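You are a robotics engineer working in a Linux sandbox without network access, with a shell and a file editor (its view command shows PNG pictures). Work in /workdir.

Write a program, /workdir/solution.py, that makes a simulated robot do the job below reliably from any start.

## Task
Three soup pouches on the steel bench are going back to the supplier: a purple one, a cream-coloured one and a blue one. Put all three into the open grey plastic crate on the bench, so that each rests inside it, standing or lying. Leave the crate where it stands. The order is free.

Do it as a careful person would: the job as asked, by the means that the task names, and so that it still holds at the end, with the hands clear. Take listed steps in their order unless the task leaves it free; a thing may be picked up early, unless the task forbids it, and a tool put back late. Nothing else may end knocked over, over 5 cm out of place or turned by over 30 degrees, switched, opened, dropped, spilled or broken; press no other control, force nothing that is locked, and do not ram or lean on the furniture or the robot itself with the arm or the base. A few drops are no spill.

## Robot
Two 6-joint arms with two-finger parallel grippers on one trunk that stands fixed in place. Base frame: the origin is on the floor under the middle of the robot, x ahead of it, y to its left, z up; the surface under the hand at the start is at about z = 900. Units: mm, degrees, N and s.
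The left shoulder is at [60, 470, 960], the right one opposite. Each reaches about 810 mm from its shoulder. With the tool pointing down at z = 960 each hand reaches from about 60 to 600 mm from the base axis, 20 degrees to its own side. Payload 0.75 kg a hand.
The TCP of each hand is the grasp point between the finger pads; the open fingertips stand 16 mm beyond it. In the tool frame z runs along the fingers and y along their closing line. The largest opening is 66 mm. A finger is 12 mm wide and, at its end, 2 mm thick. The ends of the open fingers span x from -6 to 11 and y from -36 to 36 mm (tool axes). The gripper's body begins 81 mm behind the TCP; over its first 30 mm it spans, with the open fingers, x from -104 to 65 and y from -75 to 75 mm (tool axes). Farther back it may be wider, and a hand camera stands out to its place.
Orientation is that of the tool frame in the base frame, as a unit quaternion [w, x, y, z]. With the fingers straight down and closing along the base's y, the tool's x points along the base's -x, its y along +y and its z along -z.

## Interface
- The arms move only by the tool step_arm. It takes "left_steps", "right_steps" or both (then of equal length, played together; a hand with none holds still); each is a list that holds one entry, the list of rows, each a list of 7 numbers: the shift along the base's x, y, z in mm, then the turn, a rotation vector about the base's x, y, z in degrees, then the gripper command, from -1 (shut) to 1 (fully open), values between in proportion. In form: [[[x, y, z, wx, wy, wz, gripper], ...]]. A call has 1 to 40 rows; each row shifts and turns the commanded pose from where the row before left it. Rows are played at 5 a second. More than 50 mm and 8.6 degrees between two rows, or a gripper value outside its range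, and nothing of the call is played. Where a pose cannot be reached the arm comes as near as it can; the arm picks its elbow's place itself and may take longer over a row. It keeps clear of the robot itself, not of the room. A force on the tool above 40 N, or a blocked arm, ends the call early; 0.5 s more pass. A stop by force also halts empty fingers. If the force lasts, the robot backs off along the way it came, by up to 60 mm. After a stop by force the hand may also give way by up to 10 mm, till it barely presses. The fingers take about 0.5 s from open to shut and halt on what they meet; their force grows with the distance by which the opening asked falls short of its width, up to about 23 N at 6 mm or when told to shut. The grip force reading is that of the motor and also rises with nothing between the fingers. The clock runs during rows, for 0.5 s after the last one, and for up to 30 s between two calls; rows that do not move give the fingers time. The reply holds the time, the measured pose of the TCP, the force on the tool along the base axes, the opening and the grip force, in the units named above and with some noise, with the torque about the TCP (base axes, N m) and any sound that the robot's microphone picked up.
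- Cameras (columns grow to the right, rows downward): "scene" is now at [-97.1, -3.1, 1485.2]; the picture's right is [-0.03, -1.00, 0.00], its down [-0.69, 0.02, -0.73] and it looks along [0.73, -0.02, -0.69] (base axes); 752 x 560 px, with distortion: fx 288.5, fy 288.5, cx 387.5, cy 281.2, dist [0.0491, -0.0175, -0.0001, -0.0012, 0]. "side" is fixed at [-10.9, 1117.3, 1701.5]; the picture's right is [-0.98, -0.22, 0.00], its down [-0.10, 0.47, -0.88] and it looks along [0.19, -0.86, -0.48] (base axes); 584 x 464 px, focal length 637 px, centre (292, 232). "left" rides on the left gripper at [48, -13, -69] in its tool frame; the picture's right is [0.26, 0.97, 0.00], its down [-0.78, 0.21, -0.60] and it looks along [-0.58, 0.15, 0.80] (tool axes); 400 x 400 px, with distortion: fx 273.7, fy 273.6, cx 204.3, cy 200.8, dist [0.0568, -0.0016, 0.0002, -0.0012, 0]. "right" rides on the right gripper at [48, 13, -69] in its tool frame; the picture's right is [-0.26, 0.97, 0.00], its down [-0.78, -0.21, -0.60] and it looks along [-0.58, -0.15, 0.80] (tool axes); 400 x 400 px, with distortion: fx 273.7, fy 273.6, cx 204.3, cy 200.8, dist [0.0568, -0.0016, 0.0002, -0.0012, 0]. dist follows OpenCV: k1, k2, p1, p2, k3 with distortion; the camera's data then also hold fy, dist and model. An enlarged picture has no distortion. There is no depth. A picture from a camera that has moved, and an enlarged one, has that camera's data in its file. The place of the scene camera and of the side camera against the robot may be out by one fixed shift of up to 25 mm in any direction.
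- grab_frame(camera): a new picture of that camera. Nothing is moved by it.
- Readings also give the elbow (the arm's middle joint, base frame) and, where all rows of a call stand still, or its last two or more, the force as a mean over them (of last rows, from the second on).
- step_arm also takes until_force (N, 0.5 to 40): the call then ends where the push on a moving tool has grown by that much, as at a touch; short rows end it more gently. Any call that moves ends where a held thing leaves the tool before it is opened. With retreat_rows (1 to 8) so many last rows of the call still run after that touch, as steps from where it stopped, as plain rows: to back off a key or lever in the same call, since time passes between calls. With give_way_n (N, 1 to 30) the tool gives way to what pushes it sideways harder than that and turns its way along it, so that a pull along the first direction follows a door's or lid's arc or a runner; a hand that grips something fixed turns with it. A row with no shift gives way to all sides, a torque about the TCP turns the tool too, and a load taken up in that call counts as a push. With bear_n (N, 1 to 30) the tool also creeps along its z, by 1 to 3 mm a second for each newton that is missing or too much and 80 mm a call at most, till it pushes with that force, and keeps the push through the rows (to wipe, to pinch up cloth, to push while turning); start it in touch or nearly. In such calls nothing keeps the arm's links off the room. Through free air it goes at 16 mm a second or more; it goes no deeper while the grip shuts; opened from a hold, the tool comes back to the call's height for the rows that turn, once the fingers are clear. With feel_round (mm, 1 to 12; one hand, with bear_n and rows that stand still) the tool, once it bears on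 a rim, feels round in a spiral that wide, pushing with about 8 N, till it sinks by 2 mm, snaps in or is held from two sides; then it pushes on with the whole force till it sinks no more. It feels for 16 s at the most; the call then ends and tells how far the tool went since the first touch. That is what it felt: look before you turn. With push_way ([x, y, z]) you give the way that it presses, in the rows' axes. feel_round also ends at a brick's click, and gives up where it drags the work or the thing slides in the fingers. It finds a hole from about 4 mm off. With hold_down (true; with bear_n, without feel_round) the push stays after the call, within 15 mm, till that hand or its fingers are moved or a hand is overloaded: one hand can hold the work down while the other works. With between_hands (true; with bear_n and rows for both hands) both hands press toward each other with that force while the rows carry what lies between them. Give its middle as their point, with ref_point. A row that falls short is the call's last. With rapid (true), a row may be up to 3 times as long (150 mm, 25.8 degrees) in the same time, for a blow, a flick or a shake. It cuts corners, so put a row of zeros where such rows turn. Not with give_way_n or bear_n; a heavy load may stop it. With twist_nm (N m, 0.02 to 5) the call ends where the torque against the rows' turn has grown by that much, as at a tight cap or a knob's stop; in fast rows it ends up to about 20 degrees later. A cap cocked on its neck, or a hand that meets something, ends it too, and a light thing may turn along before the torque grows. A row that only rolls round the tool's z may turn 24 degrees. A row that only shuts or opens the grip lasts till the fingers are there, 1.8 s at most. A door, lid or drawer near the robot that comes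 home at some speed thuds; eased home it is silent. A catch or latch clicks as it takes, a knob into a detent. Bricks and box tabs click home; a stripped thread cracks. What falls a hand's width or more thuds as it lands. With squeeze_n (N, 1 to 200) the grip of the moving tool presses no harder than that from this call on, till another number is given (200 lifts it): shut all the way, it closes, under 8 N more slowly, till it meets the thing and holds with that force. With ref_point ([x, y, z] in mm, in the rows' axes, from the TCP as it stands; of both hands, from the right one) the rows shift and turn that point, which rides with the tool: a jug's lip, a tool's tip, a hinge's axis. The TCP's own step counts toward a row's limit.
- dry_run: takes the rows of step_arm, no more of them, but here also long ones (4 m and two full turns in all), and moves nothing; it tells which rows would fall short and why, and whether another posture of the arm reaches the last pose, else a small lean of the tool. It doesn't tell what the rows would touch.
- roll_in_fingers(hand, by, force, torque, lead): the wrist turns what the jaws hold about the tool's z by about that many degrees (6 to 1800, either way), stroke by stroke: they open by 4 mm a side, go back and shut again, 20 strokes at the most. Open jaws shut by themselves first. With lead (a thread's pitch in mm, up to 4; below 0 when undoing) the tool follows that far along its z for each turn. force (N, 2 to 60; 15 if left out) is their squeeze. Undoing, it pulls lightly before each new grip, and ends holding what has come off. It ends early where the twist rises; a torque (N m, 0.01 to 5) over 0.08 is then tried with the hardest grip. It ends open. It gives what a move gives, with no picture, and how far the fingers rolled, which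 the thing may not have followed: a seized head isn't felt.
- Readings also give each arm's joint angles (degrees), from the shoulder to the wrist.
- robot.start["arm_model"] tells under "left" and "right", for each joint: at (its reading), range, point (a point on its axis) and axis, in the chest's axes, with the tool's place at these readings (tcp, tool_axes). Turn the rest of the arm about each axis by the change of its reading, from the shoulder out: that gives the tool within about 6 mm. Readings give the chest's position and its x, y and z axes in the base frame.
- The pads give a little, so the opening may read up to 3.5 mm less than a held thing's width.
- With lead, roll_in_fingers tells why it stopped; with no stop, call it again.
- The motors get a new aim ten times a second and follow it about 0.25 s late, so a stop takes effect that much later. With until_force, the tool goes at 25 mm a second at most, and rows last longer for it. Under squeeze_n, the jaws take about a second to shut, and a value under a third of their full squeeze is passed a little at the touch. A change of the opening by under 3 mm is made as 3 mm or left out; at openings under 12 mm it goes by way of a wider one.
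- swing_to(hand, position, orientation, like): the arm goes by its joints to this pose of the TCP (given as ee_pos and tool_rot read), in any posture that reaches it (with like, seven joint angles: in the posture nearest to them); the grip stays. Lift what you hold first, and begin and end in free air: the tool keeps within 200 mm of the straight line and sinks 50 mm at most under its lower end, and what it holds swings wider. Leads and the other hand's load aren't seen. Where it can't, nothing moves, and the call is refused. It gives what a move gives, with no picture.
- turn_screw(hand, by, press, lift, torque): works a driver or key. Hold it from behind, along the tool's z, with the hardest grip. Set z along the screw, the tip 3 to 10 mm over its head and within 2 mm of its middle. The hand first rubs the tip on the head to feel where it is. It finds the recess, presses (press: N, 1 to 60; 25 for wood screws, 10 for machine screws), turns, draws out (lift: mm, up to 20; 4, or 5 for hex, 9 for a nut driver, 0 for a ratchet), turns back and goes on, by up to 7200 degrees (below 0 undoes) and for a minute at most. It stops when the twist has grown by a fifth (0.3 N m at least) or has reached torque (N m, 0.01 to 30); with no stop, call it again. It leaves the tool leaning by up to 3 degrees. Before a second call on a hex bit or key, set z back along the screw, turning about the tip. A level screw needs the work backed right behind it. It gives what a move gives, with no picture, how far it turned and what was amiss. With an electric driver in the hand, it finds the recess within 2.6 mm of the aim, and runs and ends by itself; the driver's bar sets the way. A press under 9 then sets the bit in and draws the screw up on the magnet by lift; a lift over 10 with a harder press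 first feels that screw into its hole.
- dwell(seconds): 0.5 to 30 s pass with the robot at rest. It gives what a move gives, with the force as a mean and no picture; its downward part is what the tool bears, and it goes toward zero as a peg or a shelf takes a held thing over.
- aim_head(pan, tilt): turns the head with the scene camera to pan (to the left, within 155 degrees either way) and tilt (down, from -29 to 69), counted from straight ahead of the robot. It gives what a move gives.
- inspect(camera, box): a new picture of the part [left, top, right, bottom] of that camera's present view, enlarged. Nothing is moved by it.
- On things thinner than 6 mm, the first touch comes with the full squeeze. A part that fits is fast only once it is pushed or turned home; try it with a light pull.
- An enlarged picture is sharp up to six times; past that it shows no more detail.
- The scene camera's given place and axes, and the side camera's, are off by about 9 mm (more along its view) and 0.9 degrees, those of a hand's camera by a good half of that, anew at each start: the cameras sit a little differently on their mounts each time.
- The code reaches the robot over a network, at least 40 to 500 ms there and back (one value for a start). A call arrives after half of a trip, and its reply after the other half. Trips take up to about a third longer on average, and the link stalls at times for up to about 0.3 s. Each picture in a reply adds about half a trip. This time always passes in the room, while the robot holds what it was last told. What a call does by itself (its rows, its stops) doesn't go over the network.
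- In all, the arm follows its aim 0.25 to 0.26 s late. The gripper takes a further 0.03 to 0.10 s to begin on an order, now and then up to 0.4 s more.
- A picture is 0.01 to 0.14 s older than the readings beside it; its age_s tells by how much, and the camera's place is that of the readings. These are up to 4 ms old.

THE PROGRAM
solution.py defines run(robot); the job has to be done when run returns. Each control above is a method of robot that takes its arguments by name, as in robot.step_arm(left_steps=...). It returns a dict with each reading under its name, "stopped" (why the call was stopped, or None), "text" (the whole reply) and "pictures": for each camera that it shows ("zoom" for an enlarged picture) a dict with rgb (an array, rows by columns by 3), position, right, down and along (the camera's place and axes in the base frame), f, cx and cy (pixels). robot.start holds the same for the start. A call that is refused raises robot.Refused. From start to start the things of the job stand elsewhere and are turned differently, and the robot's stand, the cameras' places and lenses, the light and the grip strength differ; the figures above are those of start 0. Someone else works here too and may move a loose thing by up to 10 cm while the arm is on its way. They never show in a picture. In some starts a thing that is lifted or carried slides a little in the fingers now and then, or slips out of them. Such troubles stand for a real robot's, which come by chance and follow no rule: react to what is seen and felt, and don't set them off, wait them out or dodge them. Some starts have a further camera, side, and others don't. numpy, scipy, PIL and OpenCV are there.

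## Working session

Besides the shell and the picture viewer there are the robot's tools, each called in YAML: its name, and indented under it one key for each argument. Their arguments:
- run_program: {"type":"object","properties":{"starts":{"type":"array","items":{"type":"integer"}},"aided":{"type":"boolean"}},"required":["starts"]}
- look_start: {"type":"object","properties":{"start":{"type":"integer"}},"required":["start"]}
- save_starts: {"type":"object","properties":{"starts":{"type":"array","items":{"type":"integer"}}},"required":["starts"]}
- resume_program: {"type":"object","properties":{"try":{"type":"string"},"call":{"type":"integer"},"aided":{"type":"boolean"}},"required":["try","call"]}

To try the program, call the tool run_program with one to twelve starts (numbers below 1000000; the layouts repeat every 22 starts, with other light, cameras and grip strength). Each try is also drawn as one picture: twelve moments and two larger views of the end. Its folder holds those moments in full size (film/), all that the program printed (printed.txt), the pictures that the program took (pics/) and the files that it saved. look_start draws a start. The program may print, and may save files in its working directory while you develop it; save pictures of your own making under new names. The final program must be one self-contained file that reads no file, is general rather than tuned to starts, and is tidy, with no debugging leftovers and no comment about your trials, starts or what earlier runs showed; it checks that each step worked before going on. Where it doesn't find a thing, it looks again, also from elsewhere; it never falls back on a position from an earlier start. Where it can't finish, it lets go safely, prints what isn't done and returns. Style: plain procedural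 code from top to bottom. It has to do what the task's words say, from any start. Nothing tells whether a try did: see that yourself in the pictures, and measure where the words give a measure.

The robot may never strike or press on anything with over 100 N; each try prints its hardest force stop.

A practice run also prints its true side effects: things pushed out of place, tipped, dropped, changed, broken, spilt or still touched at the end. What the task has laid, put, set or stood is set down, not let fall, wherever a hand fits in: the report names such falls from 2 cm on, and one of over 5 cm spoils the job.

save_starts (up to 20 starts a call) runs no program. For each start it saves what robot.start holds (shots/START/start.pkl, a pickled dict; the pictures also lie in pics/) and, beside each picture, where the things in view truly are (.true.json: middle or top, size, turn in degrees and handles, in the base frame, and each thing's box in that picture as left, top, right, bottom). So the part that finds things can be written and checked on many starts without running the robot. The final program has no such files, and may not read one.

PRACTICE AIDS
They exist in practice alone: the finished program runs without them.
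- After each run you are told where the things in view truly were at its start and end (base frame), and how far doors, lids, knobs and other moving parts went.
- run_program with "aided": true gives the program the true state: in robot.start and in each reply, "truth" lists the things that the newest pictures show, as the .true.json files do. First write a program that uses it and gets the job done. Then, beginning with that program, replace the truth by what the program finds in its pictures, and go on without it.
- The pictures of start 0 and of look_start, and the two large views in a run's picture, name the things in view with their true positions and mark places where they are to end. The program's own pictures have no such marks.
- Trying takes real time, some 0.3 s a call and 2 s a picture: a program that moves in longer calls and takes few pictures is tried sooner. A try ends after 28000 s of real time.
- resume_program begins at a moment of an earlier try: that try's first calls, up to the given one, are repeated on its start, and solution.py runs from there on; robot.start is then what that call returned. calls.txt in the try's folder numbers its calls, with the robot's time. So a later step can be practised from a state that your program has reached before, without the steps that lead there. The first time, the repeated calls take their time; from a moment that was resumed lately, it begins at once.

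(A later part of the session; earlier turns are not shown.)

run_program:
  starts: [0,1,3,26]
  aided: true

```text
start 0: the program ran to its end; ended at 176 s after 86 calls; force stops 0; side effects: none; picture: runs/007_start0/film.png
truly, at the start (base frame, mm): pepper bisque pouch middle [242.0, 235.0, 1000.0], turned -95.0 degrees; returns crate middle [380.0, -81.0, 985.0], turned -7.0 degrees; spinach soup pouch middle [366.0, -429.0, 1000.0], turned -14.0 degrees; broccoli soup pouch middle [317.0, 420.0, 993.0], turned -174.0 degrees; sponge middle [528.0, -490.0, 916.0]; thermometer key middle [530.0, 420.0, 919.0], slid to -0.0 (shut 0.0, open 2.0); probe thermometer middle [530.0, 330.0, 909.0], turned -90.0 degrees; tub lid middle [545.0, 570.0, 904.0], turned -90.0 degrees; print key middle [649.0, 465.0, 954.0], slid to -0.0 (shut 0.0, open 2.0); soup kettle heat dial middle [618.0, -320.0, 952.0], turned to 140.0 degrees (shut 210.0, open 0.0); printer switch middle [620.0, 380.0, 918.0], turned to -24.0 degrees (shut -24.0, open 24.0); feed key middle [649.0, 395.0, 954.0], slid to -0.0 (shut 0.0, open 2.0); tub lid middle [545.0, 710.0, 904.0], turned -90.0 degrees
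truly, at the end (base frame, mm): pepper bisque pouch middle [352.0, -6.0, 1012.0], turned -28.0 degrees; returns crate middle [380.0, -81.0, 985.0], turned -7.0 degrees; spinach soup pouch middle [437.0, -114.0, 1012.0], turned 30.0 degrees; broccoli soup pouch middle [286.0, -90.0, 1005.0], turned 115.0 degrees
truly, parts that move: thermometer key slides from 0 (shut) to 2 (open) mm: -0 at the start, -0 to -0 on the way, -0 at the end; print key slides from 0 (shut) to 2 (open) mm: -0 at the start, -0 to -0 on the way, -0 at the end; soup kettle heat dial turns from 210 (shut) to 0 (open) degrees: 140 at the start, 140 to 140 on the way, 140 at the end; printer switch turns from -24 (shut) to 24 (open) degrees: -24 at the start, -24 to -24 on the way, -24 at the end; feed key slides from 0 (shut) to 2 (open) mm: -0 at the start, -0 to -0 on the way, -0 at the end; top bench drawer unit drawer slides from 0 (shut) to 635 (open) mm: 0 at the start, 0 to 0 on the way, 0 at the end; shop scale tare button slides from 0 (shut) to 2 (open) mm: -0 at the start, -0 to -0 on the way, -0 at the end
1 tilt 2 1065.0 F 12
    low      t105 (341 -16 1105 -30 47) told (342 -13 1121 -30 48) w 10.1 | ahead -10 aside 14 down 80 dyaw 2 tilt 12 911.0 F 12
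      steps 5.9/911/5 7.0/912/9 0.2/912/10
    touch    t108 (342 -15 1092 -30 48) told (342 -13 1097 -30 48) w 9.9 | ahead 4 aside 13 down 80 dyaw 2 tilt 0 912.0 F 18
    ajar     t111 (342 -14 1091 -30 48) told (342 -13 1102 -30 48) w 20.0 | ahead 5 aside 12 down 79 dyaw 2 tilt 0 912.0 F 15
    open     t113 (341 -14 1092 -30 47) told (342 -13 1102 -30 48) w 43.0 | ahead 6 aside 13 down 80 dyaw 2 tilt 0 912.0 F 16
    up       t115 (322 -8 1161 -30 49) told (320 -1 1187 -30 51) w 43.0 | ahead 25 aside 17 down 149 dyaw 2 tilt 0 912.0 F 10
cream
    look     t129 (305 -416 1139 -14 0) told (308 -414 1140 -14 0) w 66.0 | ahead 62 aside 3 down 139 dyaw 0 tilt 0 900.0 F 15
    pre      t133 (371 -431 1116 -14 18) told (369 -432 1126 -14 20) w 66.0 | ahead -5 aside 0 down 116 dyaw 0 tilt 0 900.0 F 9
    down     t135 (370 -430 1065 -14 19) told (369 -432 1070 -14 20) w 66.0 | ahead -5 aside 0 down 65 dyaw 0 tilt 0 900.0 F 15
    shut     t137 (370 -430 1065 -14 19) told (369 -432 1070 -14 20) w 10.8 | ahead -5 aside 1 down 65 dyaw 0 tilt 0 900.0 F 12
    lift     t141 (368 -431 1094 -14 19) told (372 -430 1100 -14 20) w 10.8 | ahead -4 aside 1 down 65 dyaw 1 tilt 0 928.0 F 18
    way0     t146 (410 -280 1277 3 37) told (409 -282 1283 3 38) w 8.5 | ahead -1 aside 3 down 74 dyaw 0 tilt 2 1100.0 F 31
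    way1     t148 (429 -179 1277 20 45) told (428 -181 1285 20 46) w 8.5 | ahead 3 aside 4 down 74 dyaw 0 tilt 5 1096.0 F 14
    way2     t150 (443 -120 1261 29 49) told (441 -120 1270 30 50) w 8.5 | ahead 4 aside 4 down 74 dyaw 1 tilt 5 1080.0 F 8
    over     t153 (439 -121 1260 30 48) told (436 -127 1279 30 50) w 7.4 | ahead -3 aside 4 down 78 dyaw 0 tilt 0 1081.0 F 26
    low      t157 (442 -115 1100 30 42) told (441 -120 1121 30 44) w 5.8 | ahead -6 aside 5 down 85 dyaw 0 tilt 3 911.0 F 17
      steps 3.2/912/8 -0.1/912/11
    touch    t159 (441 -116 1097 30 44) told (441 -120 1105 30 44) w 5.5 | ahead -2 aside 4 down 85 dyaw 0 tilt 0 912.0 F 22
    ajar     t162 (440 -119 1096 30 43) told (441 -120 1110 30 44) w 15.6 | ahead -1 aside 6 down 84 dyaw 0 tilt 0 912.0 F 9
    open     t165 (440 -119 1096 30 43) told (441 -120 1110 30 44) w 42.8 | ahead -1 aside 6 down 84 dyaw 0 tilt 0 912.0 F 2
    up       t167 (424 -127 1174 29 42) told (419 -132 1195 30 44) w 42.8 | ahead 18 aside 5 down 162 dyaw 1 tilt 0 912.0 F 9

start 1: the program ran to its end; ended at 183 s after 91 calls; force stops 0; side effects: none; picture: runs/007_start1/film.png
truly, at the start (base frame, mm): pepper bisque pouch middle [354.0, 166.0, 1000.0], turned 9.0 degrees; returns crate middle [420.0, -107.0, 985.0], turned 95.0 degrees; spinach soup pouch middle [372.0, -485.0, 1000.0], turned 110.0 degrees; broccoli soup pouch middle [447.0, 321.0, 993.0], turned 173.0 degrees; sponge middle [578.0, -490.0, 916.0]; thermometer key middle [580.0, 420.0, 919.0], slid to -0.0 (shut 0.0, open 2.0); probe thermometer middle [580.0, 330.0, 909.0], turned -90.0 degrees; tub lid middle [595.0, 570.0, 904.0], turned -90.0 degrees; soup kettle heat dial middle [668.0, -320.0, 952.0], turned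 to 140.0 degrees (shut 210.0, open 0.0); print key middle [699.0, 465.0, 954.0], slid to -0.0 (shut 0.0, open 2.0)
truly, at the end (base frame, mm): pepper bisque pouch middle [461.0, -33.0, 1012.0], turned -62.0 degrees; returns crate middle [420.0, -107.0, 985.0], turned 95.0 degrees; spinach soup pouch middle [429.0, -216.0, 1012.0], turned -166.0 degrees; broccoli soup pouch middle [368.0, -87.0, 1005.0], turned 110.0 degrees
truly, parts that move: thermometer key slides from 0 (shut) to 2 (open) mm: -0 at the start, -0 to -0 on the way, -0 at the end; soup kettle heat dial turns from 210 (shut) to 0 (open) degrees: 140 at the start, 140 to 140 on the way, 140 at the end; print key slides from 0 (shut) to 2 (open) mm: -0 at the start, -0 to -0 on the way, -0 at the end; printer switch turns from -24 (shut) to 24 (open) degrees: -24 at the start, -24 to -24 on the way, -24 at the end; feed key slides from 0 (shut) to 2 (open) mm: -0 at the start, -0 to -0 on the way, -0 at the end; top bench drawer unit drawer slides from 0 (shut) to 635 (open) mm: 0 at the start, 0 to 0 on the way, 0 at the end; shop scale tare button slides from 0 (shut) to 2 (open) mm: -0 at the start, -0 to -0 on the way, -0 at the end
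 32
    low      t108 (461 -41 1118 -58 48) told (460 -44 1121 -58 48) w 6.0 | ahead -19 aside 6 down 96 dyaw -4 tilt 9 911.0 F 26
      steps 8.9/912/10 -0.1/912/16
    touch    t110 (463 -42 1109 -58 49) told (460 -44 1105 -58 48) w 5.9 | ahead -7 aside 5 down 97 dyaw -4 tilt 0 912.0 F 25
    ajar     t113 (460 -42 1108 -58 48) told (460 -44 1110 -58 48) w 16.0 | ahead -7 aside 6 down 96 dyaw -4 tilt 0 912.0 F 9
    open     t115 (460 -42 1104 -58 48) told (460 -44 1110 -58 48) w 43.0 | ahead -7 aside 5 down 92 dyaw -4 tilt 0 912.0 F 10
    up       t118 (450 -29 1169 -59 61) told (447 -23 1195 -58 64) w 43.0 | ahead 9 aside 7 down 157 dyaw -3 tilt 0 912.0 F 18
cream
    look     t134 (349 -430 1140 -70 1) told (351 -429 1140 -70 0) w 66.0 | ahead 60 aside 3 down 140 dyaw 0 tilt 0 900.0 F 14
    pre      t139 (374 -490 1121 -70 20) told (373 -491 1125 -70 20) w 66.0 | ahead -5 aside -1 down 121 dyaw 0 tilt 0 900.0 F 12
    down     t141 (374 -490 1064 -70 20) told (373 -491 1069 -70 20) w 66.0 | ahead -6 aside -0 down 64 dyaw -0 tilt 0 900.0 F 15
    shut     t143 (374 -490 1064 -70 20) told (373 -491 1069 -70 20) w 9.9 | ahead -5 aside 1 down 64 dyaw 0 tilt 0 900.0 F 9
    lift     t147 (373 -490 1093 -70 20) told (374 -491 1100 -70 20) w 9.9 | ahead -6 aside 1 down 63 dyaw 0 tilt 0 930.0 F 16
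    way0     t153 (413 -364 1276 -6 35) told (413 -366 1281 -6 36) w 9.8 | ahead 6 aside -2 down 66 dyaw -1 tilt 12 1095.0 F 20
    way1     t156 (422 -272 1281 6 41) told (423 -275 1289 6 42) w 9.2 | ahead 4 aside -3 down 69 dyaw -1 tilt 9 1101.0 F 26
    way2     t158 (428 -211 1265 14 45) told (429 -213 1270 14 46) w 9.2 | ahead 8 aside -2 down 69 dyaw -0 tilt 12 1081.0 F 5
    over     t161 (429 -215 1260 14 44) told (425 -223 1277 14 46) w 9.2 | ahead 7 aside -3 down 69 dyaw -0 tilt 11 1077.0 F 19
    low      t164 (430 -209 1101 14 38) told (429 -213 1121 14 40) w 9.2 | ahead 0 aside -2 down 70 dyaw 1 tilt 5 925.0 F 18
      steps 8.5/917/2 6.2/910/3 2.5/911/5
    touch    t168 (430 -210 1084 14 39) told (429 -213 1097 14 40) w 9.2 | ahead -3 aside -1 down 70 dyaw 1 tilt 3 911.0 F 18
    ajar     t171 (431 -213 1086 14 39) told (429 -213 1102 14 40) w 19.3 | ahead -2 aside -2 down 74 dyaw -0 tilt 0 912.0 F 7
    open     t172 (430 -213 1087 14 39) told (429 -213 1102 14 40) w 43.3 | ahead -2 aside -3 down 75 dyaw 0 tilt 0 912.0 F 8
    up       t174 (408 -215 1173 14 39) told (405 -220 1187 14 40) w 43.3 | ahead 20 aside -6 down 161 dyaw -0 tilt 0 912.0 F 8

start 3: the program ran to its end; ended at 205 s after 91 calls; force stops 0; side effects: none; picture: runs/007_start3/film.png
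truly, at the start (base frame, mm): pepper bisque pouch middle [409.0, 298.0, 1000.0], turned -141.0 degrees; returns crate middle [469.0, -87.0, 985.0], turned -174.0 degrees; spinach soup pouch middle [414.0, -448.0, 1000.0], turned 79.0 degrees; broccoli soup pouch middle [466.0, 454.0, 993.0], turned 94.0 degrees; sponge middle [628.0, -440.0, 916.0]; probe thermometer middle [630.0, 380.0, 909.0], turned -90.0 degrees
truly, at the end (base frame, mm): pepper bisque pouch middle [348.0, -111.0, 1012.0], turned 107.0 degrees; returns crate middle [469.0, -87.0, 985.0], turned -174.0 degrees; spinach soup pouch middle [536.0, -81.0, 1012.0], turned 58.0 degrees; broccoli soup pouch middle [401.0, -35.0, 1005.0], turned 127.0 degrees
truly, parts that move: thermometer key slides from 0 (shut) to 2 (open) mm: -0 at the start, -0 to -0 on the way, -0 at the end; printer switch turns from -24 (shut) to 24 (open) degrees: -24 at the start, -24 to -24 on the way, -24 at the end; feed key slides from 0 (shut) to 2 (open) mm: -0 at the start, -0 to -0 on the way, -0 at the end; print key slides from 0 (shut) to 2 (open) mm: -0 at the start, -0 to -0 on the way, -0 at the end; top bench drawer unit drawer slides from 0 (shut) to 635 (open) mm: 0 at the start, 0 to 0 on the way, 0 at the end; shop scale tare button slides from 0 (shut) to 2 (open) mm: -0 at the start, -0 to -0 on the way, -0 at the end; soup kettle heat dial turns from 210 (shut) to 0 (open) degrees: 140 at the start, 140 to 140 on the way, 140 at the end
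 6
    low      t120 (423 -52 1093 -47 47) told (425 -51 1107 -47 48) w 13.2 | ahead -12 aside 1 down 62 dyaw 1 tilt 14 924.0 F 27
      steps 8.2/916/4 6.8/909/7 0.0/909/14
    touch    t124 (425 -54 1078 -47 48) told (425 -51 1083 -47 48) w 13.2 | ahead -12 aside -0 down 62 dyaw 1 tilt 14 909.0 F 23
    ajar     t128 (424 -53 1077 -47 48) told (425 -51 1088 -47 48) w 23.2 | ahead -29 aside -4 down 72 dyaw -6 tilt 0 912.0 F 9
    open     t130 (424 -53 1077 -47 48) told (425 -51 1088 -47 48) w 43.2 | ahead -29 aside -4 down 72 dyaw -6 tilt 0 912.0 F 9
    up       t133 (412 -39 1148 -46 56) told (407 -33 1173 -47 58) w 43.2 | ahead -11 aside -5 down 143 dyaw -7 tilt 0 912.0 F 18
cream
    look     t151 (400 -507 1140 79 1) told (403 -507 1140 79 0) w 66.0 | ahead 60 aside -2 down 140 dyaw 0 tilt 0 900.0 F 13
    pre      t156 (415 -442 1119 79 20) told (412 -442 1130 79 20) w 66.0 | ahead -6 aside 0 down 119 dyaw -0 tilt 0 900.0 F 9
    down     t158 (414 -441 1067 79 21) told (412 -442 1074 79 20) w 66.0 | ahead -6 aside -1 down 67 dyaw -0 tilt 0 900.0 F 16
    shut     t160 (414 -442 1067 79 21) told (412 -442 1074 79 20) w 11.0 | ahead -7 aside 1 down 67 dyaw -4 tilt 0 900.0 F 8
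    lift     t164 (414 -443 1094 79 21) told (415 -442 1100 79 20) w 11.0 | ahead -7 aside 1 down 67 dyaw -5 tilt 0 927.0 F 19
    way0     t169 (481 -320 1272 46 44) told (479 -319 1281 46 45) w 10.8 | ahead 3 aside 2 down 72 dyaw -4 tilt 6 1092.0 F 19
    way1     t172 (515 -194 1279 53 59) told (511 -193 1292 53 60) w 10.6 | ahead 6 aside 2 down 74 dyaw -4 tilt 6 1097.0 F 3
    way2     t175 (543 -80 1252 62 71) told (539 -80 1270 62 73) w 9.6 | ahead 9 aside 3 down 78 dyaw -3 tilt 7 1064.0 F 24
    over     t176 (541 -78 1258 61 72) told (535 -80 1276 62 73) w 9.6 | ahead 10 aside 3 down 79 dyaw -2 tilt 7 1069.0 F 30
    low      t182 (540 -81 1107 62 47) told (539 -80 1121 62 48) w 9.6 | ahead -13 aside 2 down 78 dyaw -4 tilt 8 918.0 F 28
      steps 9.5/910/3 6.2/912/10 0.2/912/12
    touch    t186 (540 -79 1091 62 48) told (539 -80 1097 62 48) w 9.2 | ahead -4 aside 2 down 79 dyaw -4 tilt 1 912.0 F 22
    ajar     t189 (539 -80 1091 62 48) told (539 -80 1102 62 48) w 19.4 | ahead -3 aside 2 down 79 dyaw -4 tilt 0 912.0 F 7
    open     t190 (539 -80 1091 62 48) told (539 -80 1102 62 48) w 42.4 | ahead -3 aside 2 down 79 dyaw -4 tilt 0 912.0 F 13
    up       t194 (533 -97 1163 62 59) told (527 -102 1187 62 61) w 42.4 | ahead 16 aside 5 down 151 dyaw -4 tilt 0 912.0 F 20

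start 26: the program ran to its end; ended at 219 s after 112 calls; force stops 0; side effects: none; picture: runs/007_start26/film.png
truly, at the start (base frame, mm): pepper bisque pouch middle [420.0, 131.0, 1000.0], turned -17.0 degrees; returns crate middle [442.0, -156.0, 985.0], turned -89.0 degrees; spinach soup pouch middle [395.0, -447.0, 1000.0], turned 177.0 degrees; broccoli soup pouch middle [328.0, 356.0, 993.0], turned 136.0 degrees; sponge middle [578.0, -490.0, 916.0]; thermometer key middle [580.0, 420.0, 919.0], slid to -0.0 (shut 0.0, open 2.0); probe thermometer middle [580.0, 330.0, 909.0], turned -90.0 degrees; tub lid middle [595.0, 570.0, 904.0], turned -90.0 degrees; soup kettle heat dial middle [668.0, -320.0, 952.0], turned to 140.0 degrees (shut 210.0, open 0.0); print key middle [699.0, 465.0, 954.0], slid to -0.0 (shut 0.0, open 2.0)
truly, at the end (base frame, mm): pepper bisque pouch middle [406.0, -95.0, 1012.0], turned -49.0 degrees; returns crate middle [445.0, -157.0, 985.0], turned -89.0 degrees; spinach soup pouch middle [406.0, -296.0, 1021.0], turned 177.0 degrees; broccoli soup pouch middle [502.0, -227.0, 930.0], turned -10.0 degrees
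truly, parts that move: thermometer key slides from 0 (shut) to 2 (open) mm: -0 at the start, -0 to -0 on the way, -0 at the end; soup kettle heat dial turns from 210 (shut) to 0 (open) degrees: 140 at the start, 140 to 140 on the way, 140 at the end; print key slides from 0 (shut) to 2 (open) mm: -0 at the start, -0 to -0 on the way, -0 at the end; printer switch turns from -24 (shut) to 24 (open) degrees: -24 at the start, -24 to -24 on the way, -24 at the end; feed key slides from 0 (shut) to 2 (open) mm: -0 at the start, -0 to -0 on the way, -0 at the end; top bench drawer unit drawer slides from 0 (shut) to 635 (open) mm: 0 at the start, 0 to 0 on the way, 0 at the end
 down 48 dyaw -1 tilt 1 962.0 F 37
      steps 7.0/955/-1 11.2/943/6 15.4/927/4 10.4/916/5 8.0/911/8 0.3/912/9
    touch    t148 (419 -88 1060 -48 47) told (420 -86 1073 -47 48) w 14.6 | ahead -2 aside -11 down 48 dyaw -0 tilt 1 912.0 F 27
    ajar     t151 (418 -87 1059 -48 46) told (420 -86 1078 -47 48) w 24.7 | ahead -2 aside -13 down 47 dyaw -0 tilt 0 912.0 F 6
    open     t153 (418 -86 1060 -48 46) told (420 -86 1078 -47 48) w 42.7 | ahead -2 aside -13 down 48 dyaw -1 tilt 0 912.0 F 5
    up       t156 (408 -71 1142 -47 62) told (403 -68 1163 -47 64) w 42.7 | ahead 17 aside -17 down 130 dyaw -2 tilt 0 912.0 F 26
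cream
    look     t172 (333 -446 1139 -3 0) told (335 -444 1140 -3 0) w 66.0 | ahead 62 aside 3 down 139 dyaw 0 tilt 0 900.0 F 15
    pre      t176 (400 -448 1120 -3 19) told (398 -447 1131 -3 20) w 66.0 | ahead -5 aside 1 down 120 dyaw -0 tilt 0 900.0 F 8
    down     t178 (400 -447 1067 -3 19) told (398 -447 1075 -3 20) w 66.0 | ahead -5 aside -0 down 67 dyaw -0 tilt 0 900.0 F 15
    shut     t180 (400 -447 1067 -3 19) told (398 -447 1075 -3 20) w 10.1 | ahead -6 aside -4 down 67 dyaw 4 tilt 0 900.0 F 13
    lift     t183 (400 -447 1091 -3 19) told (401 -447 1100 -3 20) w 10.1 | ahead -5 aside -6 down 68 dyaw 4 tilt 1 922.0 F 16
    way0     t187 (415 -418 1275 -7 37) told (414 -419 1282 -7 38) w 9.8 | ahead 4 aside -5 down 69 dyaw 2 tilt 7 1097.0 F 16
    way1     t189 (422 -300 1277 -9 47) told (422 -301 1285 -9 48) w 9.8 | ahead 9 aside -5 down 65 dyaw 2 tilt 10 1099.0 F 22
    way2     t190 (422 -285 1266 -11 49) told (423 -286 1270 -11 50) w 9.8 | ahead 10 aside -3 down 65 dyaw 2 tilt 10 1088.0 F 2
    over     t193 (425 -286 1254 -10 49) told (420 -293 1270 -11 50) w 9.8 | ahead 9 aside -5 down 64 dyaw 1 tilt 10 1077.0 F 16
    low      t197 (425 -282 1105 -11 43) told (423 -286 1121 -11 44) w 8.9 | ahead 1 aside -3 down 69 dyaw 3 tilt 4 934.0 F 14
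      steps 7.0/927/4 1.7/926/6 2.3/924/8 2.6/921/13 6.1/914/11 2.5/912/17
    touch    t204 (425 -286 1083 -10 46) told (423 -286 1073 -11 44) w 8.6 | ahead 0 aside -10 down 67 dyaw 2 tilt 10 912.0 F 18
    ajar     t207 (423 -286 1079 -10 44) told (423 -286 1078 -11 44) w 18.7 | ahead -15 aside -12 down 59 dyaw 7 tilt 14 906.0 F 4
    open     t209 (423 -286 1078 -11 44) told (423 -286 1078 -11 44) w 42.7 | ahead -15 aside -13 down 57 dyaw 8 tilt 14 906.0 F 6
    up       t211 (402 -279 1150 -11 43) told (399 -281 1163 -11 44) w 42.7 | ahead 7 aside -16 down 129 dyaw 8 tilt 14 906.0 F 8
```

```bash
cd /workdir && ls dev runs && cat dev/p1_head.py dev/p3_motion.py
```

```text
dev:
a.png
aided_main.py
base.py
logm.py
m0.png
m1.png
m2.png
m3.png
mont.py
o1.txt
o2.txt
p1_head.py
p3_motion.py
plan_test.py
reach.py
truth.py

runs:
003_start0
004_start0
004_start10
005_start10
005_start22
006_start10
006_start4
007_start0
007_start1
007_start26
007_start3
"""Stands the three soup pouches in the crate, one by one.

A pouch is pinched below the middle of its top seam. It hangs upright from the fingertips while
the tool leans in the pouch's plane, which gives the arm the reach to get over the crate's rim.

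A hand's pose is [x, y, z, heading, lean]: the place of the fingertips, the compass direction
that the tool leans toward, and its angle from straight down. Lengths in mm, angles in radians.
"""
import cv2
import numpy as np
from scipy.optimize import differential_evolution, minimize
from scipy.spatial.transform import Rotation

DEG = np.pi / 180
BENCH = 900.0
POUCH_SIZE = {"purple": (160.0, 200.0), "cream": (160.0, 200.0), "blue": (130.0, 186.0)}  # length, height
CRATE_OUTER = np.array([200.0, 150.0])  # half sizes at the rim
CRATE_INNER = np.array([184.0, 134.0])
CRATE_FLOOR = BENCH + 12
CRATE_RIM = BENCH + 170

TIP = 14.0  # the fingers touch a pouch this far beyond the TCP
GRIP_DEPTH = 38.0  # below the pouch's top edge
GRIP_AHEAD = 6.0  # beyond its middle, as the near corners of leaning fingertips touch first
PICK_LEAN = 20 * DEG
SET_LEAN = 48 * DEG
RIM_MARGIN = 26.0
STRETCH_LEFT = 32.0  # an arm that is straighter reads its own friction as a large force
SAG = 12.0  # how far a loaded arm may hang below its command
OPEN, SHUT = 1.0, -1.0


# ---------------------------------------------------------------- moving an arm

def wrap(angle, period=2 * np.pi):
    return (angle + period / 2) % period - period / 2


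def direction(heading):
    return np.stack([np.cos(heading), np.sin(heading)], -1)


def tool_frame(pose):
    """TCP and tool axes of a hand's pose."""
    out, up, lean = np.append(direction(pose[3]), 0), np.array([0, 0, 1.0]), pose[4]
    z = np.sin(lean) * out - np.cos(lean) * up
    x = -np.cos(lean) * out - np.sin(lean) * up
    return pose[:3] - TIP * z, np.column_stack([x, np.cross(z, x), z])


def hand_pose(tcp, axes):
    """The inverse of tool_frame."""
    heading = np.arctan2(-axes[0, 1], axes[1, 1])
    lean = np.arctan2(axes[:2, 2] @ direction(heading), -axes[2, 2])
    return np.array([*(tcp + TIP * axes[:, 2]), heading, lean])


def read_frame(reply, hand):
    w, x, y, z = reply[hand + "_tool_rot"]
    return np.array(reply[hand + "_ee_pos"], float), Rotation.from_quat([x, y, z, w]).as_matrix()


def new_arm(start, hand):
    """The arm's build and what it was last told and last read."""
    joints = np.array(start["arm_model"][hand]["point"], float)
    frame = read_frame(start, hand)
    return {"hand": hand,
            "shoulder": np.array(start["chest position"]) + joints[1],
            "upper": np.linalg.norm(joints[3] - joints[1]),
            "fore": np.linalg.norm(joints[5] - joints[3]),
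            "palm": np.linalg.norm(start["arm_model"][hand]["tcp"] - joints[5]) + TIP,
            "told": frame, "grip": OPEN,
            "pose": hand_pose(*frame), "width": start[hand + "_gripper_width"]}


def move(robot, arm, poses, grip=None, step=35.0, **limits):
    """Takes the hand through the poses, easing in and out. False if it was stopped on the way."""
    hand = arm["hand"]
    if grip is not None:
        arm["grip"] = grip
    way = np.array([hand_pose(*arm["told"]), *poses], float)
    way[:, 3] = np.unwrap(way[:, 3])
    legs = np.diff(way, axis=0)
    spans = np.linalg.norm(legs[:, :3], axis=1) + 280 * np.linalg.norm(legs[:, 3:], axis=1) + 1e-6
    marks = np.append(0, np.cumsum(spans))
    count = int(np.ceil(1.5 * marks[-1] / step))
    share = np.arange(1, count + 1) / count
    rows = []
    tcp, axes = arm["told"]
    for mark in marks[-1] * share ** 2 * (3 - 2 * share):
        next_tcp, next_axes = tool_frame(np.array([np.interp(mark, marks, c) for c in way.T]))
        turn = Rotation.from_matrix(next_axes @ axes.T).as_rotvec(degrees=True)
        rows.append([*map(float, next_tcp - tcp), *map(float, turn), float(arm["grip"])])
        tcp, axes = next_tcp, next_axes
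    rows += [[0.0] * 6 + [float(arm["grip"])]] * (1 if grip is None else 4)
    arm["told"] = tcp, axes
    for first in range(0, len(rows), 40):
        reply = robot.step_arm(**{hand + "_steps": [rows[first:first + 40]]}, **limits)
        frame = read_frame(reply, hand)
        arm["pose"], arm["width"] = hand_pose(*frame), reply[hand + "_gripper_width"]
        note(robot, "move", arm, reply)
        if reply["stopped"]:
            arm["told"] = frame
            return False
    return True


def set_grip(robot, arm, grip):
    return move(robot, arm, [hand_pose(*arm["told"])], grip)


def settle(robot, arm, pose, within=3.0):
    """Makes up for the soft joints, till the readings agree with the pose."""
    for _ in range(3):
        error = np.append(pose[:3] - arm["pose"][:3], [0, 0])
        if np.linalg.norm(error) < within:
            break
        if not move(robot, arm, [hand_pose(*arm["told"]) + np.clip(error, -15, 15)]):
            return False
    return True


# ---------------------------------------------------------------- reach and clearance

def arm_posture(arm, poses):
    """Elbow and wrist at the poses, and the reach to spare (below 0: out of reach)."""
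    lean = poses[..., 4:5]
    tool = np.concatenate([np.sin(lean) * direction(poses[..., 3]), -np.cos(lean)], -1)
    wrist = poses[..., :3] - arm["palm"] * tool
    span = wrist + [0, 0, SAG] - arm["shoulder"]
    length = np.linalg.norm(span, axis=-1)
    bearing = np.arctan2(span[..., 1], span[..., 0])
    bend = (arm["upper"] ** 2 + length ** 2 - arm["fore"] ** 2) / (2 * arm["upper"] * length)
    rise = np.arcsin(span[..., 2] / length) + np.arccos(np.clip(bend, -1, 1))
    upper = arm["upper"] * np.concatenate([np.cos(rise)[..., None] * direction(bearing), np.sin(rise)[..., None]], -1)
    fore = (span - upper) / np.linalg.norm(span - upper, axis=-1, keepdims=True)
    wrist_bend = np.arccos(np.clip(np.sum(fore * tool, -1), -1, 1))
    spare = np.min([arm["upper"] + arm["fore"] - STRETCH_LEFT - length,
                    300 * (122 * DEG - wrist_bend),
                    300 * (wrist_bend - 15 * DEG),
                    300 * (150 * DEG - abs(wrap(poses[..., 3] - bearing))),
                    np.hypot(span[..., 0], span[..., 1]) - 60], axis=0)
    return arm["shoulder"] + upper, wrist, spare


def columns(poses, parts):
    """Parts [ahead, aside, bottom, radius] about the poses, as upright columns [x, y, bottom, radius]."""
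    ahead, aside, bottom, radius = np.moveaxis(parts, -1, 0)
    x, y, z, heading = (poses[..., k, None] for k in range(4))
    return np.stack(np.broadcast_arrays(x + ahead * np.cos(heading) - aside * np.sin(heading),
                                        y + ahead * np.sin(heading) + aside * np.cos(heading),
                                        z + bottom, radius), -1)


def pouch_columns(name, poses, swing=0.0):
    """The pouch as it hangs from the poses, with room for its foot to swing."""
    length, height = POUCH_SIZE[name]
    ahead = np.linspace(-1, 1, 5) * (length / 2 - 10 + swing)
    bottom = np.full(5, GRIP_DEPTH - height - swing / 2)
    return columns(poses, np.column_stack([ahead, np.zeros(5), bottom, [10, 24, 29, 24, 10]]))


def arm_columns(arm, poses):
    """Fingers, rail, hand camera and links of the arm at the poses."""
    under, aside, back, radius = np.array([[0, -33, 10, 10], [0, 33, 10, 10], [28, -58, 110, 20],
                                           [28, 0, 110, 20], [28, 58, 110, 20], [55, 0, 95, 14]], float).T
    lean = poses[..., 4:5]
    parts = np.broadcast_arrays(-back * np.sin(lean) - under * np.cos(lean), aside,
                                back * np.cos(lean) - under * np.sin(lean) - radius, radius)
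    elbow, wrist, _ = arm_posture(arm, poses)
    links = np.stack([(arm["shoulder"] + elbow) / 2, elbow, (2 * elbow + wrist) / 3, (elbow + 2 * wrist) / 3, wrist], -2)
    links = np.concatenate([links - [0, 0, 40], np.full(links.shape[:-1] + (1,), 35.0)], -1)
    return np.concatenate([columns(poses, np.stack(parts, -1)), links], -2)


def in_crate_axes(crate, points):
    along = direction(crate[2])
    return (points[..., :2] - crate[:2]) @ np.array([along, [-along[1], along[0]]]).T


def gap(aside, above):
    return np.where((aside > 0) & (above > 0), np.hypot(aside, above), np.maximum(aside, above))


def pouch_gap(parts, name, place):
    """Least distance from the columns to a pouch that stands at [x, y, z of its foot, yaw]."""
    body = pouch_columns(name, place)[..., None, :, :]
    parts = parts[..., None, :]
    aside = np.hypot(parts[..., 0] - body[..., 0], parts[..., 1] - body[..., 1]) - parts[..., 3] - body[..., 3]
    return gap(aside, parts[..., 2] - place[..., 2, None, None] - POUCH_SIZE[name][1]).min((-1, -2))


def clearance(parts, crate, pouches):
    """Least distance from the columns to the crate's walls and to the standing pouches."""
    local = abs(in_crate_axes(crate, parts))
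    outside = gap(local[..., 0] - CRATE_OUTER[0], local[..., 1] - CRATE_OUTER[1])
    aside = np.maximum(outside, (CRATE_INNER - local).min(-1)) - parts[..., 3]
    least = gap(aside, parts[..., 2] - CRATE_RIM).min(-1)
    for name, place in pouches.items():
        least = np.minimum(least, pouch_gap(parts, name, place))
    return least


# ---------------------------------------------------------------- planning

def search(cost, bounds, rounds):
    """The least of a cost that takes many candidates at once, one to a row."""
    found = differential_evolution(lambda v: cost(np.atleast_2d(v.T)), bounds, popsize=10, maxiter=rounds, tol=1e-4,
                                   vectorized=True, updating="deferred", polish=False, seed=0)
    return found.x


def plan_pick(arm, name, place, crate, others):
    """The pose that grips the pouch, and what it costs."""
    z = place[2] + POUCH_SIZE[name][1] - GRIP_DEPTH
    poses = np.array([[*place[:2], z, wrap(place[3] + half), lean]
                      for half in (0, np.pi) for lean in np.arange(0, 46, 5) * DEG])
    bearing = np.arctan2(*(place[:2] - arm["shoulder"][:2])[::-1])
    spare = np.minimum(arm_posture(arm, poses)[2], arm_posture(arm, poses + [0, 0, GRIP_DEPTH + 20, 0, 0])[2])
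    room = clearance(arm_columns(arm, poses), crate, others)
    cost = (10 * np.maximum(-spare, 0) + 3 * np.maximum(15 - room, 0)
            + 40 * abs(poses[:, 4] - PICK_LEAN) + 15 * abs(wrap(poses[:, 3] - bearing)))
    return poses[np.argmin(cost)], cost.min()


def slot_poses(name, slots):
    """The poses over the rim and on the crate's floor for slots [x, y, heading, lean, x and y of the way in]."""
    hang = POUCH_SIZE[name][1] - GRIP_DEPTH
    down = np.insert(slots[..., :4], 2, CRATE_FLOOR + hang, axis=-1)
    over = np.insert(slots[..., :4], 2, CRATE_RIM + RIM_MARGIN + hang, axis=-1)
    over[..., :2] -= slots[..., 4:]
    down[..., 4] = np.minimum(down[..., 4] - 6 * DEG, SET_LEAN)
    return over, down


def plan_slots(jobs, crate, pouches):
    """Places in the crate for the jobs (arm, name), in their order; gives the first job's slot and its room."""
    def judge(candidates):
        standing, rooms, effort = dict(pouches), [], 0
        for k, (arm, name) in enumerate(jobs):
            slot = candidates[:, 6 * k:6 * k + 6]
            standing.pop(name, None)
            over, down = slot_poses(name, slot)
            for pose in (over, down):
                body = pouch_columns(name, pose, swing=8)
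                body[..., 2] = CRATE_FLOOR
                inside = (CRATE_INNER - abs(in_crate_axes(crate, body))).min(-1) - body[..., 3]
                rooms.append(np.minimum(inside.min(-1), clearance(body, crate, standing)))
                effort += 5 * np.maximum(-arm_posture(arm, pose)[2], 0)
            rooms.append(clearance(arm_columns(arm, down), crate, standing) + 25)
            effort += 25 * np.maximum(slot[:, 3] - 58 * DEG, 0) + 4 * abs(slot[:, 3] - 50 * DEG)
            effort += 0.04 * np.hypot(slot[:, 4], slot[:, 5])
            standing[name] = np.column_stack([slot[:, :2], np.full(len(slot), CRATE_FLOOR), slot[:, 2]])
        rooms = np.array(rooms)
        return effort + 8 * np.log(np.exp(-np.minimum(rooms, 60) / 8).sum(0)), rooms[:2].min(0)

    bounds = []
    for arm, _ in jobs:
        bearing = np.arctan2(*(crate[:2] - arm["shoulder"][:2])[::-1])
        bounds += [(crate[0] - 170, crate[0] + 170), (crate[1] - 170, crate[1] + 170),
                   (bearing - 50 * DEG, bearing + 50 * DEG), (36 * DEG, 76 * DEG), (-100, 100), (-100, 100)]
    best = search(lambda v: judge(v)[0], bounds, 400)
    return best[:6], judge(best[None])[1][0]


def plan_carry(arm, name, start, goal, crate, others):
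    """Two poses between start and goal that keep the pouch and the arm clear and within reach."""
    goal = np.array([*goal[:3], start[3] + wrap(goal[3] - start[3]), goal[4]])
    share = np.linspace(0, 1, 9)[1:, None]

    def judge(candidates):
        first, second = candidates[:, None, :5], candidates[:, None, 5:]
        way = np.concatenate([start + share * (first - start), first + share * (second - first),
                              second + share * (goal - second)], 1)
        room = np.minimum(clearance(pouch_columns(name, way), crate, others),
                          clearance(arm_columns(arm, way), crate, others))
        spare = arm_posture(arm, way)[2]
        legs = np.diff(way, axis=1, prepend=np.broadcast_to(start, (len(way), 1, 5)))
        lengths = np.linalg.norm(legs * [1, 1, 1, 80, 120], axis=-1)
        crowding = np.maximum(40 - room, 0) ** 2 / 40
        backing = np.maximum(min(start[0], goal[0]) - way[..., 0], 0)
        cost = (lengths * (1 + crowding / 2 + backing / 40)).sum(1) + 8 * crowding.max(1) + 30 * np.maximum(-spare, 0).max(1)
        return cost, room.min(1)

    low = np.minimum(start, goal) - [120, 80, 0, 50 * DEG, 0]
    high = np.maximum(start, goal) + [20, 80, 55, 50 * DEG, 1 * DEG]
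    best = search(lambda v: judge(v)[0], list(zip(low, high)) * 2, 120)
    return [best[:5], best[5:], goal], judge(best[None])[1][0]
```

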